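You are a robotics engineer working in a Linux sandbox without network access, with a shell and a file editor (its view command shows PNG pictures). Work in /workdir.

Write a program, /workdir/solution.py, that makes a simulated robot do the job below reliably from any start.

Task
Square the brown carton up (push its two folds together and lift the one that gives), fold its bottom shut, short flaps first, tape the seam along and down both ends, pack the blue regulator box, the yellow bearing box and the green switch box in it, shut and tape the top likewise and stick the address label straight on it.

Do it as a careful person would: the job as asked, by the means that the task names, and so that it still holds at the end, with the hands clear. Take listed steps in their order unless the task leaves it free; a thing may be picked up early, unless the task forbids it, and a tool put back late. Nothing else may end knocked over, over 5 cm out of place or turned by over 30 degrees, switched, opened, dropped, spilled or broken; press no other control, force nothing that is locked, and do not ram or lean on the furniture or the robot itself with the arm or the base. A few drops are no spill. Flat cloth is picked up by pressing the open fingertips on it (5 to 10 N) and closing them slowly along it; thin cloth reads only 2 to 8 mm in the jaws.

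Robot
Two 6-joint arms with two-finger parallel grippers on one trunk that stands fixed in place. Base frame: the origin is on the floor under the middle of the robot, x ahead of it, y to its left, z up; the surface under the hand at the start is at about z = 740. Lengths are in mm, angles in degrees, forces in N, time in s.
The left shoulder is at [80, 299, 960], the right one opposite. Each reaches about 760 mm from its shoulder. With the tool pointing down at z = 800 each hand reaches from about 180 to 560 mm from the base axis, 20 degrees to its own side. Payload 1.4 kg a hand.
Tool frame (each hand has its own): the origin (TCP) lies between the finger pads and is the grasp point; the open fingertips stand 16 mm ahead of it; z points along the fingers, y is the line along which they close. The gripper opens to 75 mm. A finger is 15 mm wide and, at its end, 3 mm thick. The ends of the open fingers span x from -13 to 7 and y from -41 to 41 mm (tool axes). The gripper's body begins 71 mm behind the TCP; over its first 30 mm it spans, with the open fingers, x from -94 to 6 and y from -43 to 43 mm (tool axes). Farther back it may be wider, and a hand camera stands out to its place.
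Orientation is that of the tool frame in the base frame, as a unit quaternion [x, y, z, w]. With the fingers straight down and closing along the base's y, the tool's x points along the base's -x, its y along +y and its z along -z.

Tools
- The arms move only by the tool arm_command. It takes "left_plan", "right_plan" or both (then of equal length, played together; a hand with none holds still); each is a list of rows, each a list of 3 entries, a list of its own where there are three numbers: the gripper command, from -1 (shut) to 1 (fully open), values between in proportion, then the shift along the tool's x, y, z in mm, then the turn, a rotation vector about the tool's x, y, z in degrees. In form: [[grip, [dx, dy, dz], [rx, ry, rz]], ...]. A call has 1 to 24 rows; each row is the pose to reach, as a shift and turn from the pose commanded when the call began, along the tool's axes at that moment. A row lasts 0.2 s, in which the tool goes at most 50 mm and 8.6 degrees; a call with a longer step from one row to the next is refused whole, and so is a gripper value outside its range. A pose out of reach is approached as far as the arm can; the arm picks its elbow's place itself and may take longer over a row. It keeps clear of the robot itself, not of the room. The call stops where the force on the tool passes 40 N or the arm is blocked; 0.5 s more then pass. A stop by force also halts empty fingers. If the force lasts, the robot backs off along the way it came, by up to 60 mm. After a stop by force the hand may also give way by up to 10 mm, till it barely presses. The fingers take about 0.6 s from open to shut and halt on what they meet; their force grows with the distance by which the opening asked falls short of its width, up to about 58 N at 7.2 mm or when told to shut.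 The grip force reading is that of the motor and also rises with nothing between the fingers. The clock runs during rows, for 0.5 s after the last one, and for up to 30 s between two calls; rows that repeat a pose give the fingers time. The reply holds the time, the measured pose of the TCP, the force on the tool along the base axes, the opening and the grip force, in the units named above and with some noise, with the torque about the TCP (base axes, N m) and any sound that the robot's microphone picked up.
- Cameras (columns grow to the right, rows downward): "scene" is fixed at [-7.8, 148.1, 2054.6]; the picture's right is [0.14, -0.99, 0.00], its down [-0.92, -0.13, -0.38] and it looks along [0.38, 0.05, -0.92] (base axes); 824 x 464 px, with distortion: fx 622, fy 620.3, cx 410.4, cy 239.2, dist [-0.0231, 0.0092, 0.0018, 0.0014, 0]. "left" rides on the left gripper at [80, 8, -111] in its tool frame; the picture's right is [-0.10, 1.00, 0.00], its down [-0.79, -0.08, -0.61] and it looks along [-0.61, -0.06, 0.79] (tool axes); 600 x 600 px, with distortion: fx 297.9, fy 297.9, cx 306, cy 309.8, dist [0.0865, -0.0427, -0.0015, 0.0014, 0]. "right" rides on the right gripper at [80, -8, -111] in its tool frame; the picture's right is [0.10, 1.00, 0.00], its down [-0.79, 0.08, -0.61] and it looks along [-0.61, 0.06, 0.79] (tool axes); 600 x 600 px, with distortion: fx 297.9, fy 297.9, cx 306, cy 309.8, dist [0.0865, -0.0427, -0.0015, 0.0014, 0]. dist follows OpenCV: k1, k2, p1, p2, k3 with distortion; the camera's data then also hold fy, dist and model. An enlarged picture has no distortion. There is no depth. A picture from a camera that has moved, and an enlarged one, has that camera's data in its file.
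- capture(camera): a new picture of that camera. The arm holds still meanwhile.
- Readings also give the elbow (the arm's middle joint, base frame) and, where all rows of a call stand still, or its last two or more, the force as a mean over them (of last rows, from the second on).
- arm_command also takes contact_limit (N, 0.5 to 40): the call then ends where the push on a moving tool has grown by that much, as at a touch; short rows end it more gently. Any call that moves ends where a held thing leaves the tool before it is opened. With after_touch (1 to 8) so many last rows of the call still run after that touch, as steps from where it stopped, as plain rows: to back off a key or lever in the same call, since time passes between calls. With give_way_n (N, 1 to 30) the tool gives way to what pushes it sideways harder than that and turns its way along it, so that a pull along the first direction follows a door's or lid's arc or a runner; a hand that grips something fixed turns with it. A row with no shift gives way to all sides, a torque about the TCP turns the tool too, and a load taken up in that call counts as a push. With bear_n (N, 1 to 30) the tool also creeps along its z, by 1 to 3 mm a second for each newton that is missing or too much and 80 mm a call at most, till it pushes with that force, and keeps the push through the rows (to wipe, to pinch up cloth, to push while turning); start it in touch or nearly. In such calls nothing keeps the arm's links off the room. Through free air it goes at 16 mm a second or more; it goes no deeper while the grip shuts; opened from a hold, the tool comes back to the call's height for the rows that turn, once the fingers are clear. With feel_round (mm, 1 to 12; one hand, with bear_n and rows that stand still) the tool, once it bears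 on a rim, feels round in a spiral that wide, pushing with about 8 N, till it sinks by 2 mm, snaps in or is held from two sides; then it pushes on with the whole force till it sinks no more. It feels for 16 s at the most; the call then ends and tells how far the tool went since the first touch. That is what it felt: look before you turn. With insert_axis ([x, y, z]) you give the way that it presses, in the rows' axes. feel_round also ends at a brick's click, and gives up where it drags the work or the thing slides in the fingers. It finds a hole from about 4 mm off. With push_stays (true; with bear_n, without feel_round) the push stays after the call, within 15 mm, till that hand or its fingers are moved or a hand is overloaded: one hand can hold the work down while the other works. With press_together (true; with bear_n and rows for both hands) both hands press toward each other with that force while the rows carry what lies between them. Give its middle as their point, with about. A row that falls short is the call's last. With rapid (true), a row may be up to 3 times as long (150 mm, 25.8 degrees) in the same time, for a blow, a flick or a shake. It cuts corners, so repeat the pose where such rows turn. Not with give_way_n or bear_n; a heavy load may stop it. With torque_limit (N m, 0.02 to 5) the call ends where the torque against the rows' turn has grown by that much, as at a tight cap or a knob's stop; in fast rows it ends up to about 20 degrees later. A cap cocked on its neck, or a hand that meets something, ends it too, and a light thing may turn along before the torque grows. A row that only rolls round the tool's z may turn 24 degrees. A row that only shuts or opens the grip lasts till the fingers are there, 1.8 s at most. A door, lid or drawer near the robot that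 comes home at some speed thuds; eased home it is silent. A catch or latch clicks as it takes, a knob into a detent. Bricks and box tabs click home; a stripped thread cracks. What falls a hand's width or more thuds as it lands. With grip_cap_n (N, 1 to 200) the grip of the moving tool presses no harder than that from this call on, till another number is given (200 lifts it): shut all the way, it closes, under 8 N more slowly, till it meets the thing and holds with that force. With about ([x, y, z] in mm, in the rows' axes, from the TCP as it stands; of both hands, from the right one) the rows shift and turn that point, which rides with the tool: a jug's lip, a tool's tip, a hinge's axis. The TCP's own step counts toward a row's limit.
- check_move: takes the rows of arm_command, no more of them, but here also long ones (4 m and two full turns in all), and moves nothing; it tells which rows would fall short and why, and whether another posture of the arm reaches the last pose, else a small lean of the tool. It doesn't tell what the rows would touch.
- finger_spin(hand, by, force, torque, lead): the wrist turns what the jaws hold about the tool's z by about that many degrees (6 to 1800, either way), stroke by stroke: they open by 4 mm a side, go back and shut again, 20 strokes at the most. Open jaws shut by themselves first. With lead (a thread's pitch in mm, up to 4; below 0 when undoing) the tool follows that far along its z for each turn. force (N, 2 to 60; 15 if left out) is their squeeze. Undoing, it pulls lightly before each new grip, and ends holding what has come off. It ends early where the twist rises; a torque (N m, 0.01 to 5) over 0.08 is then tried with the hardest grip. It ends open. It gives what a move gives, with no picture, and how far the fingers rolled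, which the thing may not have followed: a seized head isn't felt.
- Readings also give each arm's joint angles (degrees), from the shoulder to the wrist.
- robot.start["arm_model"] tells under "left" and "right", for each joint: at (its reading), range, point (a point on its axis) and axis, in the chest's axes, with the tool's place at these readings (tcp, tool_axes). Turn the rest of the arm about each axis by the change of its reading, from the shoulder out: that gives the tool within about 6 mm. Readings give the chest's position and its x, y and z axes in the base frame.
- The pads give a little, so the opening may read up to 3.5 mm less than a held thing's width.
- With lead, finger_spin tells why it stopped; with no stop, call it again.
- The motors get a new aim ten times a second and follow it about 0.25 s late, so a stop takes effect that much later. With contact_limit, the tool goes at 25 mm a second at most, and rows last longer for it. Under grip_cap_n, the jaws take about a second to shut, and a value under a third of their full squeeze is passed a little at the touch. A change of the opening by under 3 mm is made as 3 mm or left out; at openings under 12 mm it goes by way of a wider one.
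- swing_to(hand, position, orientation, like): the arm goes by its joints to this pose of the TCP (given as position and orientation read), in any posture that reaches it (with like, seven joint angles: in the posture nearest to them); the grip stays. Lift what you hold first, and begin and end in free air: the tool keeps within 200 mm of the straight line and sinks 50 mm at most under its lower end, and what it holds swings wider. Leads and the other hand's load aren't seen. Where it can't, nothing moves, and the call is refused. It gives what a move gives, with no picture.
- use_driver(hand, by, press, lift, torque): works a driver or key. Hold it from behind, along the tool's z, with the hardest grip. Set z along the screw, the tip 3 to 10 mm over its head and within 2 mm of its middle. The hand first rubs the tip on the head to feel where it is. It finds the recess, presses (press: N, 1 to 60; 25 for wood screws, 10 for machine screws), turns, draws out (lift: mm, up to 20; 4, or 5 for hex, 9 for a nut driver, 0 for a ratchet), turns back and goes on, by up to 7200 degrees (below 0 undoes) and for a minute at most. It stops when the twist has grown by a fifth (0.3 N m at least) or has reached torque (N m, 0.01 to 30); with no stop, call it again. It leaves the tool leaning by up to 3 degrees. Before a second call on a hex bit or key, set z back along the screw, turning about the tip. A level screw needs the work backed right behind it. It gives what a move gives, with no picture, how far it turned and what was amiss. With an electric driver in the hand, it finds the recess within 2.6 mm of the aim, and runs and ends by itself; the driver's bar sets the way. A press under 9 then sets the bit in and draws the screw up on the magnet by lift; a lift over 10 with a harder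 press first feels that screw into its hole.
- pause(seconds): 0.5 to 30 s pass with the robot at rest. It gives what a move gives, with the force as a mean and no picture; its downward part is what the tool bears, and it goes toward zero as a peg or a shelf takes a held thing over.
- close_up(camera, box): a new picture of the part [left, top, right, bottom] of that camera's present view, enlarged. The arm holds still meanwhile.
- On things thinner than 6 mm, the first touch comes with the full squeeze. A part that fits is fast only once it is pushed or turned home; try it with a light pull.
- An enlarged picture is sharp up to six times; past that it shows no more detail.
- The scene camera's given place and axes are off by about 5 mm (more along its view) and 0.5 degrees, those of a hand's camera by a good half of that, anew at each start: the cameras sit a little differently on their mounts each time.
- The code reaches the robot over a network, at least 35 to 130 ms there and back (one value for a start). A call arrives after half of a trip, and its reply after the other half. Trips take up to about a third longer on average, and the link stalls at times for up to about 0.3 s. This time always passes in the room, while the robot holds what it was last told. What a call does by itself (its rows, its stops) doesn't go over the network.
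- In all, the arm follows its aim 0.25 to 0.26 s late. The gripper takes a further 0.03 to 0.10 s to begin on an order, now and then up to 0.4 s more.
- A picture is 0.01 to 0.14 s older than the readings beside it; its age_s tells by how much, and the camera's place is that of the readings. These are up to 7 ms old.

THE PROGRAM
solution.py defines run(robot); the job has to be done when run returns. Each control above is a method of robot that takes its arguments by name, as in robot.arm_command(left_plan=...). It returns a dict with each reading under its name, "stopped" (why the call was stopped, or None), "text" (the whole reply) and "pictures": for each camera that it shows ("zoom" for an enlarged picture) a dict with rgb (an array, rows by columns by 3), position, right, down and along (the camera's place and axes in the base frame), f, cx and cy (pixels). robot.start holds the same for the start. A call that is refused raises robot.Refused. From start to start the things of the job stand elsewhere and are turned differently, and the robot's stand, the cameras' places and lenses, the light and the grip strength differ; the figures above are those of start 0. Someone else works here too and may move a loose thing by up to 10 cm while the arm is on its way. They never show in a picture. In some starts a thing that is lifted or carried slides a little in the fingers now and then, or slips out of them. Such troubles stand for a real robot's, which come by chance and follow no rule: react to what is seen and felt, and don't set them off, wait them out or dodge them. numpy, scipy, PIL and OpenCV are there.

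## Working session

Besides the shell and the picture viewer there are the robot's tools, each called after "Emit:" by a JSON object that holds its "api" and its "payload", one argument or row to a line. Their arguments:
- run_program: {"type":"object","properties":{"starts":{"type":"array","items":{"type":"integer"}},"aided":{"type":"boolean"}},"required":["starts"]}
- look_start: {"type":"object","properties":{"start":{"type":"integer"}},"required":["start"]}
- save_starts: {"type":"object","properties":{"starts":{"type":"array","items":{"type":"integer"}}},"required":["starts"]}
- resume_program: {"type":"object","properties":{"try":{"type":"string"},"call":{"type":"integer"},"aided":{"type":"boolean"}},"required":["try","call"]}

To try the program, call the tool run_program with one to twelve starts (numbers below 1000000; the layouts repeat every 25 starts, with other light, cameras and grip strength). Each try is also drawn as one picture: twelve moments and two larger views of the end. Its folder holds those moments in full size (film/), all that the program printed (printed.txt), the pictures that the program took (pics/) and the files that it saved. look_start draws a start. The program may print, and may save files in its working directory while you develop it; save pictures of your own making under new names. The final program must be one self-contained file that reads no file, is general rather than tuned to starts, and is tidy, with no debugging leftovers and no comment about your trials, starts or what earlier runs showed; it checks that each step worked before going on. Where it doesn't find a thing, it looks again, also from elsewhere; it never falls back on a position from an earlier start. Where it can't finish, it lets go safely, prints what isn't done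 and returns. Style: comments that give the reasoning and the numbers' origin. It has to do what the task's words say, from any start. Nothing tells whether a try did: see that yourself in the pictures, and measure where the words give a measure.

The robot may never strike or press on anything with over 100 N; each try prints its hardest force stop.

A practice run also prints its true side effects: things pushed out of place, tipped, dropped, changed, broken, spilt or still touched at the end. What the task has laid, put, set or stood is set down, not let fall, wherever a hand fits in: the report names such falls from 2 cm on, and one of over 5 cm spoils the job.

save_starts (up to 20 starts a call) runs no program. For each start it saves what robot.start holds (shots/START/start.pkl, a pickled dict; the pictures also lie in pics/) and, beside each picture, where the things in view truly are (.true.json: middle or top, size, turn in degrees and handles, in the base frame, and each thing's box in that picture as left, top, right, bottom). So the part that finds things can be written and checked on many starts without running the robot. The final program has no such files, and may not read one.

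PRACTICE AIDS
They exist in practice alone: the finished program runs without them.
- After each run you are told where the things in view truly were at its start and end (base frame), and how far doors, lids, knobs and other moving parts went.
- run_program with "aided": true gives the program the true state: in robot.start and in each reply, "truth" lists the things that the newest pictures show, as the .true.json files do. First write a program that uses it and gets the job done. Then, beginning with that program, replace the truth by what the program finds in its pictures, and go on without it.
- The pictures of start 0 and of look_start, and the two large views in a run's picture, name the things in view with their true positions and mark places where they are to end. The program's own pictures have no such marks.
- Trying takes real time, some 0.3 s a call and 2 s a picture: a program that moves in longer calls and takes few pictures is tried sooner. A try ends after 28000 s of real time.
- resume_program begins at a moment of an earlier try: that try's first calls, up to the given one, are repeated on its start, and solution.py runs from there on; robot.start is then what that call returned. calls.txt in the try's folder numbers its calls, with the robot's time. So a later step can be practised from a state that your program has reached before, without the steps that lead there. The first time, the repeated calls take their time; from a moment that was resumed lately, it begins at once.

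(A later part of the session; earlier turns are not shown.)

```bash
cd /workdir; ls; ls dev; wc -l dev/*.py
```

```text
dev
pics
runs
shots
solution.py
start0
tmp
__pycache__
head.py
kin.py
lab.py
last.sh
mont.py
overview.py
steps.py
t_box.py
t_cal.py
t_cal2.py
t_clamp.py
t_clamp2.py
t_fric.py
t_g.py
t_hist.py
t_k.py
t_kin.py
t_pinch.py
t_place.py
t_place2.py
t_reach.py
t_sag.py
t_stiff.py
t_tape_kin.py
t_turn.py
topview.py
    2 dev/head.py
   65 dev/kin.py
  133 dev/lab.py
   14 dev/mont.py
   21 dev/overview.py
  379 dev/steps.py
   20 dev/t_box.py
   53 dev/t_cal.py
   31 dev/t_cal2.py
   29 dev/t_clamp.py
   26 dev/t_clamp2.py
   28 dev/t_fric.py
    9 dev/t_g.py
   10 dev/t_hist.py
    6 dev/t_k.py
   15 dev/t_kin.py
    9 dev/t_pinch.py
   43 dev/t_place.py
   30 dev/t_place2.py
   16 dev/t_reach.py
   15 dev/t_sag.py
   12 dev/t_stiff.py
   20 dev/t_tape_kin.py
   16 dev/t_turn.py
   13 dev/topview.py
 1015 total
```

```bash
cd /workdir; cat dev/kin.py; cat dev/lab.py
```

```text
import numpy as np
from scipy.spatial.transform import Rotation as Rot
def unit(v):
    v=np.asarray(v,float); return v/np.linalg.norm(v)
def rot(axis,deg): return Rot.from_rotvec(unit(axis)*np.radians(deg)).as_matrix()
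def rv(R): return np.degrees(Rot.from_matrix(R).as_rotvec())
def pose(p=(0,0,0),R=None):
    T=np.eye(4); T[:3,3]=p
    if R is not None: T[:3,:3]=R
    return T
def inv(T):
    return pose(-T[:3,:3].T@T[:3,3],T[:3,:3].T)
def at(T,p): return np.asarray(p,float)@T[:3,:3].T+T[:3,3]
def frame(z,x=None,y=None):
    z=unit(z)
    if x is None: x=np.cross(y,z)
    x=unit(np.asarray(x,float)-np.dot(x,z)*z)
    return np.column_stack([x,np.cross(z,x),z])
X,Y,Z=np.eye(3)
DOWN=frame(-Z,-X)
def blend(A,B,t):
    return pose(A[:3,3]*(1-t)+B[:3,3]*t, Rot.from_rotvec(np.radians(rv(B[:3,:3]@A[:3,:3].T))*t).as_matrix()@A[:3,:3])
L1,L2,OFF,L3,TZ,TX=264.0,252.2,13.76,74.0,166.0,44.3
LO=np.array([-148,-88,2,-88,2,-118.]); HI=np.array([173,118,175,88,178,118.])
def base(side): return np.array([60.,300 if side=='left' else -300,960])
def fk(side,q,pts=False):
    """q: six joint readings"""
    s=-1 if side=='left' else 1
    Rz=rot(Z,s*q[0]); u=Rz[:,0]
    d=lambda a: u*np.sin(np.radians(a))+Z*np.cos(np.radians(a))
    S=base(side)+20*u; E=S+L1*d(q[1]); P=E+L2*d(q[1]+q[2]-OFF); a=q[1]+q[2]+q[3]; W=P+L3*d(a)
    R=Rz@rot(Y,a)@rot(X,-s*-1*(q[4]-90))@rot(Z,s*q[5])
    T=pose(W+R@[TX,0,TZ],R)
    return (T,S,E,P,W) if pts else T
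def ik(side,T):
    s=-1 if side=='left' else 1
    R=T[:3,:3]; W=T[:3,3]-R@[TX,0,TZ]-base(side)
    az=np.degrees(np.arctan2(W[1],W[0])); Rz=rot(Z,az); Rl=Rz.T@R; z=Rl[:,2]
    a=np.degrees(np.arctan2(z[0],z[2])); a=(a+30)%360-30
    b=-np.degrees(np.arcsin(np.clip(z[1],-1,1)))
    M=(rot(Y,a)@rot(X,b)).T@Rl; c=np.degrees(np.arctan2(M[1,0],M[0,0]))
    r=np.hypot(W[0],W[1])-20-L3*np.sin(np.radians(a)); h=W[2]-L3*np.cos(np.radians(a))
    D=np.hypot(r,h); ce=(D*D-L1*L1-L2*L2)/(2*L1*L2)
    if abs(ce)>1: return None
    e=np.arccos(ce); q2=np.degrees(np.arctan2(r,h)-np.arctan2(L2*np.sin(e),L1+L2*np.cos(e))); q4=np.degrees(e)+OFF
    return np.array([s*az,q2,q4,a-q2-q4,90+s*b,s*c])
def margin(side,T):
    q=ik(side,T)
    if q is None: return -99.
    return float(min((q-LO).min(),(HI-q).min(),q[2]-OFF-10))
def jac(side,q):
    """6x6, per radian; rows: TCP velocity (m), angular velocity"""
    T=fk(side,q); J=np.zeros((6,6))
    for i in range(6):
        d=np.zeros(6); d[i]=.01; U=fk(side,q+d)
        J[:3,i]=(U[:3,3]-T[:3,3])/1000/np.radians(.01); J[3:,i]=rv(U[:3,:3]@T[:3,:3].T)/.01
    return J
STIFF=np.array([80,80,80,10,10,10.])
def loaded(side,T,*loads):
    """command that brings the tool to T under the outer loads (point, force)"""
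    q=ik(side,T)
    if q is None: return T
    w=np.zeros(6)
    for p,f in loads: w+=np.r_[f,np.cross((np.asarray(p)-T[:3,3])/1000,f)]
    return fk(side,q-np.degrees(jac(side,q).T@w/STIFF))
"""dev harness for experiments"""
import pickle,os,copy,glob,cv2,re
from kin import *
np.set_printoptions(precision=1,suppress=True,linewidth=160)
SIDES=('left','right')
def project(cam,P):
    d=np.asarray(P,float)-cam['position']; z=d@cam['along']; x=d@cam['right']/z; y=d@cam['down']/z
    if 'dist' in cam:
        k1,k2,p1,p2,k3=cam['dist']; r2=x*x+y*y; k=1+r2*(k1+r2*(k2+r2*k3))
        x,y=x*k+2*p1*x*y+p2*(r2+2*x*x),y*k+p1*(r2+2*y*y)+2*p2*x*y
    return np.stack([cam['f']*x+cam['cx'],cam.get('fy',cam['f'])*y+cam['cy']],-1)
def ray(cam,uv):
    uv=np.asarray(uv,float); K=np.array([[cam['f'],0,cam['cx']],[0,cam.get('fy',cam['f']),cam['cy']],[0,0,1.]])
    n=cv2.undistortPoints(uv.reshape(-1,1,2),K,np.asarray(cam.get('dist',np.zeros(5)),float)).reshape(uv.shape)
    return n[...,:1]*cam['right']+n[...,1:]*cam['down']+cam['along']
def on_plane(cam,uv,z):
    d=ray(cam,uv); return cam['position']+d*((z-cam['position'][2])/d[...,2:])
class Lab:
    def __init__(s,robot,resume=False):
        s.robot=robot; s.r=robot.start; s.n=0; s.v={}; s.log=open('log.txt','w',buffering=1); s.states={}; s.hist=[]
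        if 'arm_model' in robot.start and robot.start['t']==0:
            s.cmd={k:s.read(k) for k in SIDES}; s.grip={k:1. for k in SIDES}
            s.scene={k:v for k,v in robot.start['pictures']['scene'].items() if k!='rgb'}; s.T={}
        else:
            key=(robot.start['t'],)
            for f in sorted(glob.glob('/workdir/runs/*/states.pkl'),reverse=True):
                st=pickle.load(open(f,'rb'))
                c=[v for v in st.values() if abs(v['t']-key[0])<.06 and all(np.linalg.norm(np.array(v['pos'][k])-robot.start[k+'_position'])<1 for k in SIDES)]
                if c: break
            c=c[-1]; s.cmd,s.grip,s.scene,s.T,s.v,s.n=c['cmd'],c['grip'],c['scene'],c['T'],c['v'],c['n']
            s.p('resumed from',f,s.n)
        s.note(robot.start)
    def check(s,ok):
        if not ok: raise RuntimeError('abort')
    def p(s,*a): print(*a,file=s.log)
    def note(s,r):
        for t in r.get('truth') or []: s.T[t['name'].replace('brown carton ','')]=t
    def read(s,k): return pose(s.r[k+'_position'],Rot.from_quat(s.r[k+'_orientation']).as_matrix())
    def force(s,k): return np.array(s.r.get(k+'_mean force',s.r[k+'_ft_force']))
    def q(s,k): return np.delete(s.r[k+'_joint angles'],2)
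    def call(s,name,**kw):
        r=getattr(s.robot,name)(**kw); s.n+=1; s.note(r)
        if 'left_position' in r: s.r=r
        s.hist.append((s.n,name,kw,{k:v for k,v in r.items() if k!='pictures'},copy.deepcopy(s.cmd)))
        return r
    def mark(s,name=''):
        s.call('pause',seconds=.5)
        s.states[s.n]=copy.deepcopy(dict(t=s.r['t'],pos={k:s.r[k+'_position'] for k in SIDES},cmd=s.cmd,grip=s.grip,scene=s.scene,T=s.T,v=s.v,n=s.n))
        pickle.dump(s.states,open('states.pkl','wb')); pickle.dump(s.hist,open('hist.pkl','wb')); s.p('MARK',name,'call',s.n,'t',s.r['t'])
    def rows(s,paths,grips=None,**kw):
        """paths: side -> list of poses (one per row)"""
        n=max(len(p) for p in paths.values()); grips=grips or {}
        for i0 in range(0,n,24):
            i1=min(n,i0+24); plan={}; start=copy.deepcopy(s.cmd); seg={}
            for k,P in paths.items():
                P=list(P)+[P[-1]]*(n-len(P)); seg[k]=P[i0:i1]; g=grips.get(k,s.grip[k]); g=list(np.broadcast_to(g,(n,)))[i0:i1]
                D=[inv(s.cmd[k])@T for T in seg[k]]
                plan[k+'_plan']=[[float(gi),[round(float(v),2) for v in d[:3,3]],[round(float(v),3) for v in rv(d[:3,:3])]] for gi,d in zip(g,D)]
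                s.grip[k]=g[-1]
            r=s.call('arm_command',**plan,**kw)
            extra=[l for l in r['text'].split('\n') if not re.match(r'(left|right)_|t:|chest|stops so far|(left|right) joints allow',l)]
            if extra: s.p('   !!',s.n,' / '.join(extra)[:400])
            loose=r['stopped'] or any('out of reach' in l for l in extra) or 'bear_n' in kw or 'give_way_n' in kw
            for k in paths:
                s.cmd[k]=seg[k][-1]
                if loose:
                    P=[start[k]]+seg[k]; M=s.read(k)
                    if max(np.abs(p-P[0]).max() for p in P)<1e-6 and 'bear_n' not in kw: continue
                    c=[blend(a,b,t) for a,b in zip(P,P[1:]) for t in np.linspace(0,1,11)]
                    e=[np.linalg.norm(T[:3,3]-M[:3,3])+3*np.linalg.norm(rv(T[:3,:3]@M[:3,:3].T)) for T in c]
                    s.cmd[k]=c[int(np.argmin(e))] if min(e)<20 and 'bear_n' not in kw else M
            if loose and (r['stopped'] or 'out of reach' in r['text']): return r['stopped'] or 'reach'
    def go(s,left=None,right=None,v=150,w=35,gl=None,gr=None,hold=0,**kw):
        """left/right: pose or list of poses, passed together"""
        way={k:([P] if isinstance(P,np.ndarray) else list(P)) for k,P in (('left',left),('right',right)) if P is not None}
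        m=max(len(p) for p in way.values()); paths={k:[] for k in way}; cur=dict(s.cmd)
        for j in range(m):
            nxt={k:P[min(j,len(P)-1)] for k,P in way.items()}
            n=int(np.ceil(max(max(np.linalg.norm(nxt[k][:3,3]-cur[k][:3,3])/(v*.2),np.linalg.norm(rv(nxt[k][:3,:3]@cur[k][:3,:3].T))/(w*.2),1e-3) for k in way)))
            for k in way: paths[k]+=[blend(cur[k],nxt[k],(i+1)/n) for i in range(n)]
            cur.update(nxt)
        for k in way:
            paths[k]+=[paths[k][-1]]*hold
            mg=[margin(k,T) for T in paths[k]]
            if min(mg)<0: i=int(np.argmin(mg)); s.p('   margin',k,round(min(mg)),paths[k][i][:3,3],ik(k,paths[k][i])); s.check(min(mg)>-2)
        return s.rows(paths,{k:g for k,g in (('left',gl),('right',gr)) if g is not None},**kw)
    def jgo(s,left=None,right=None,w=35,**kw):
        """joint-space way"""
        way={k:P for k,P in (('left',left),('right',right)) if P is not None}
        a={k:ik(k,s.cmd[k]) for k in way}; b={k:ik(k,way[k]) for k in way}
        n=max(int(np.abs(a[k]-b[k]).max()/5)+1 for k in way)
        return s.go(**{k:[fk(k,a[k]+(b[k]-a[k])*(i+1)/n) for i in range(n-1)]+[way[k]] for k in way},v=220,w=40,**kw)
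    def fingers(s,gl=None,gr=None,n=4,**kw):
        return s.rows({k:[s.cmd[k]]*n for k,g in (('left',gl),('right',gr)) if g is not None},{k:g for k,g in (('left',gl),('right',gr)) if g is not None},**kw)
    def shift(s,k,d,R=None):
        return pose(s.cmd[k][:3,3]+d,s.cmd[k][:3,:3] if R is None else R@s.cmd[k][:3,:3])
    def show(s,tag='',sides=SIDES):
        s.p(f'{s.n} {tag}:',' | '.join(f"{k[0]} p{s.read(k)[:3,3]} e{s.read(k)[:3,3]-s.cmd[k][:3,3]} r{rv(s.read(k)[:3,:3]@s.cmd[k][:3,:3].T)} F{s.force(k)} o{s.r[k+'_opening']}" for k in sides))
    def carton(s,tag=''):
        ins=s.T.get('inside',{}); cur={t['name'].replace('brown carton ','') for t in s.r.get('truth',[])}
        s.p('     carton',tag,ins.get('top'),ins.get('yaw'),' '.join(f"{''.join(w[0] for w in k.split())}={t['now']:.0f}{'' if k in cur else '?'}" for k,t in sorted(s.T.items(),key=lambda kt:kt[0].split()[::-1]) if 'now' in t))
    def snap(s,name,camera='scene',centre=None,size=500,box=None):
        if centre is not None:
            cam=s.scene; c=project(cam,centre); h=size/2*cam['f']/((np.array(centre)-cam['position'])@cam['along'])
            box=[c[0]-h*824/464,c[1]-h,c[0]+h*824/464,c[1]+h]; box=[int(np.clip(b,0,m)) for b,m in zip(box,(824,464,824,464))]
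        r=s.call('close_up',camera=camera,box=box) if box else s.call('capture',camera=camera)
        p=list(r['pictures'].values())[0]; cv2.imwrite(f's{s.n:03d}_{name}.png',p['rgb'][...,::-1])
        pickle.dump(dict(cam={k:v for k,v in p.items() if k!='rgb'},r={k:v for k,v in s.r.items() if k!='pictures'},truth=r.get('truth')),open(f's{s.n:03d}_{name}.pkl','wb'))
        return p
def tip(p,R,d=(-3,0,16)):
    return pose(np.asarray(p,float)-R@d,R)
ROLLER=np.array([141.5,-50.5,0])
def gunpose(p,t,lam):
    l=np.radians(lam); gx=-(np.sin(l)*t+np.cos(l)*Z); R=frame(np.cross(Z,t),gx)
    return pose(p-R@ROLLER,R)
def grasp(flip,x=-60,z=0,al=0): return pose((x,-17,z),rot(Y,-al)@frame(-Z,X if flip else -X))
def settle(s,side,T,n=2,**kw):
    s.go(**{side:T},**kw)
    for i in range(n):
        M=s.read(side); s.go(**{side:pose(s.cmd[side][:3,3]+T[:3,3]-M[:3,3],T[:3,:3]@M[:3,:3].T@s.cmd[side][:3,:3])})
def camT(side):
    s=1 if side=='left' else -1
    al=unit([-.61,-.06*s,.79]); return pose([80,8*s,-111],frame(al,[-.10*s,1,0]))
def look(side,eye,target,zmin=775,pref=None):
    """tool pose with the camera at eye looking at target; best margin, TCP above zmin"""
    best=None
    for roll in range(0,360,10):
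        R=frame(np.array(target,float)-eye,np.cross(np.array(target,float)-eye,Z)+1e-6*X)@rot(Z,roll)
        T=pose(eye,R)@inv(camT(side)); m=min(margin(side,T),15)
        if at(T,[[0,41,16],[0,-41,16],[-94,0,-68]])[:,2].min()<zmin: continue
        m-=abs((roll-(180 if pref is None else pref)+180)%360-180)*.02
        if best is None or m>best[0]: best=(m,T,roll)
    return best[1]
```

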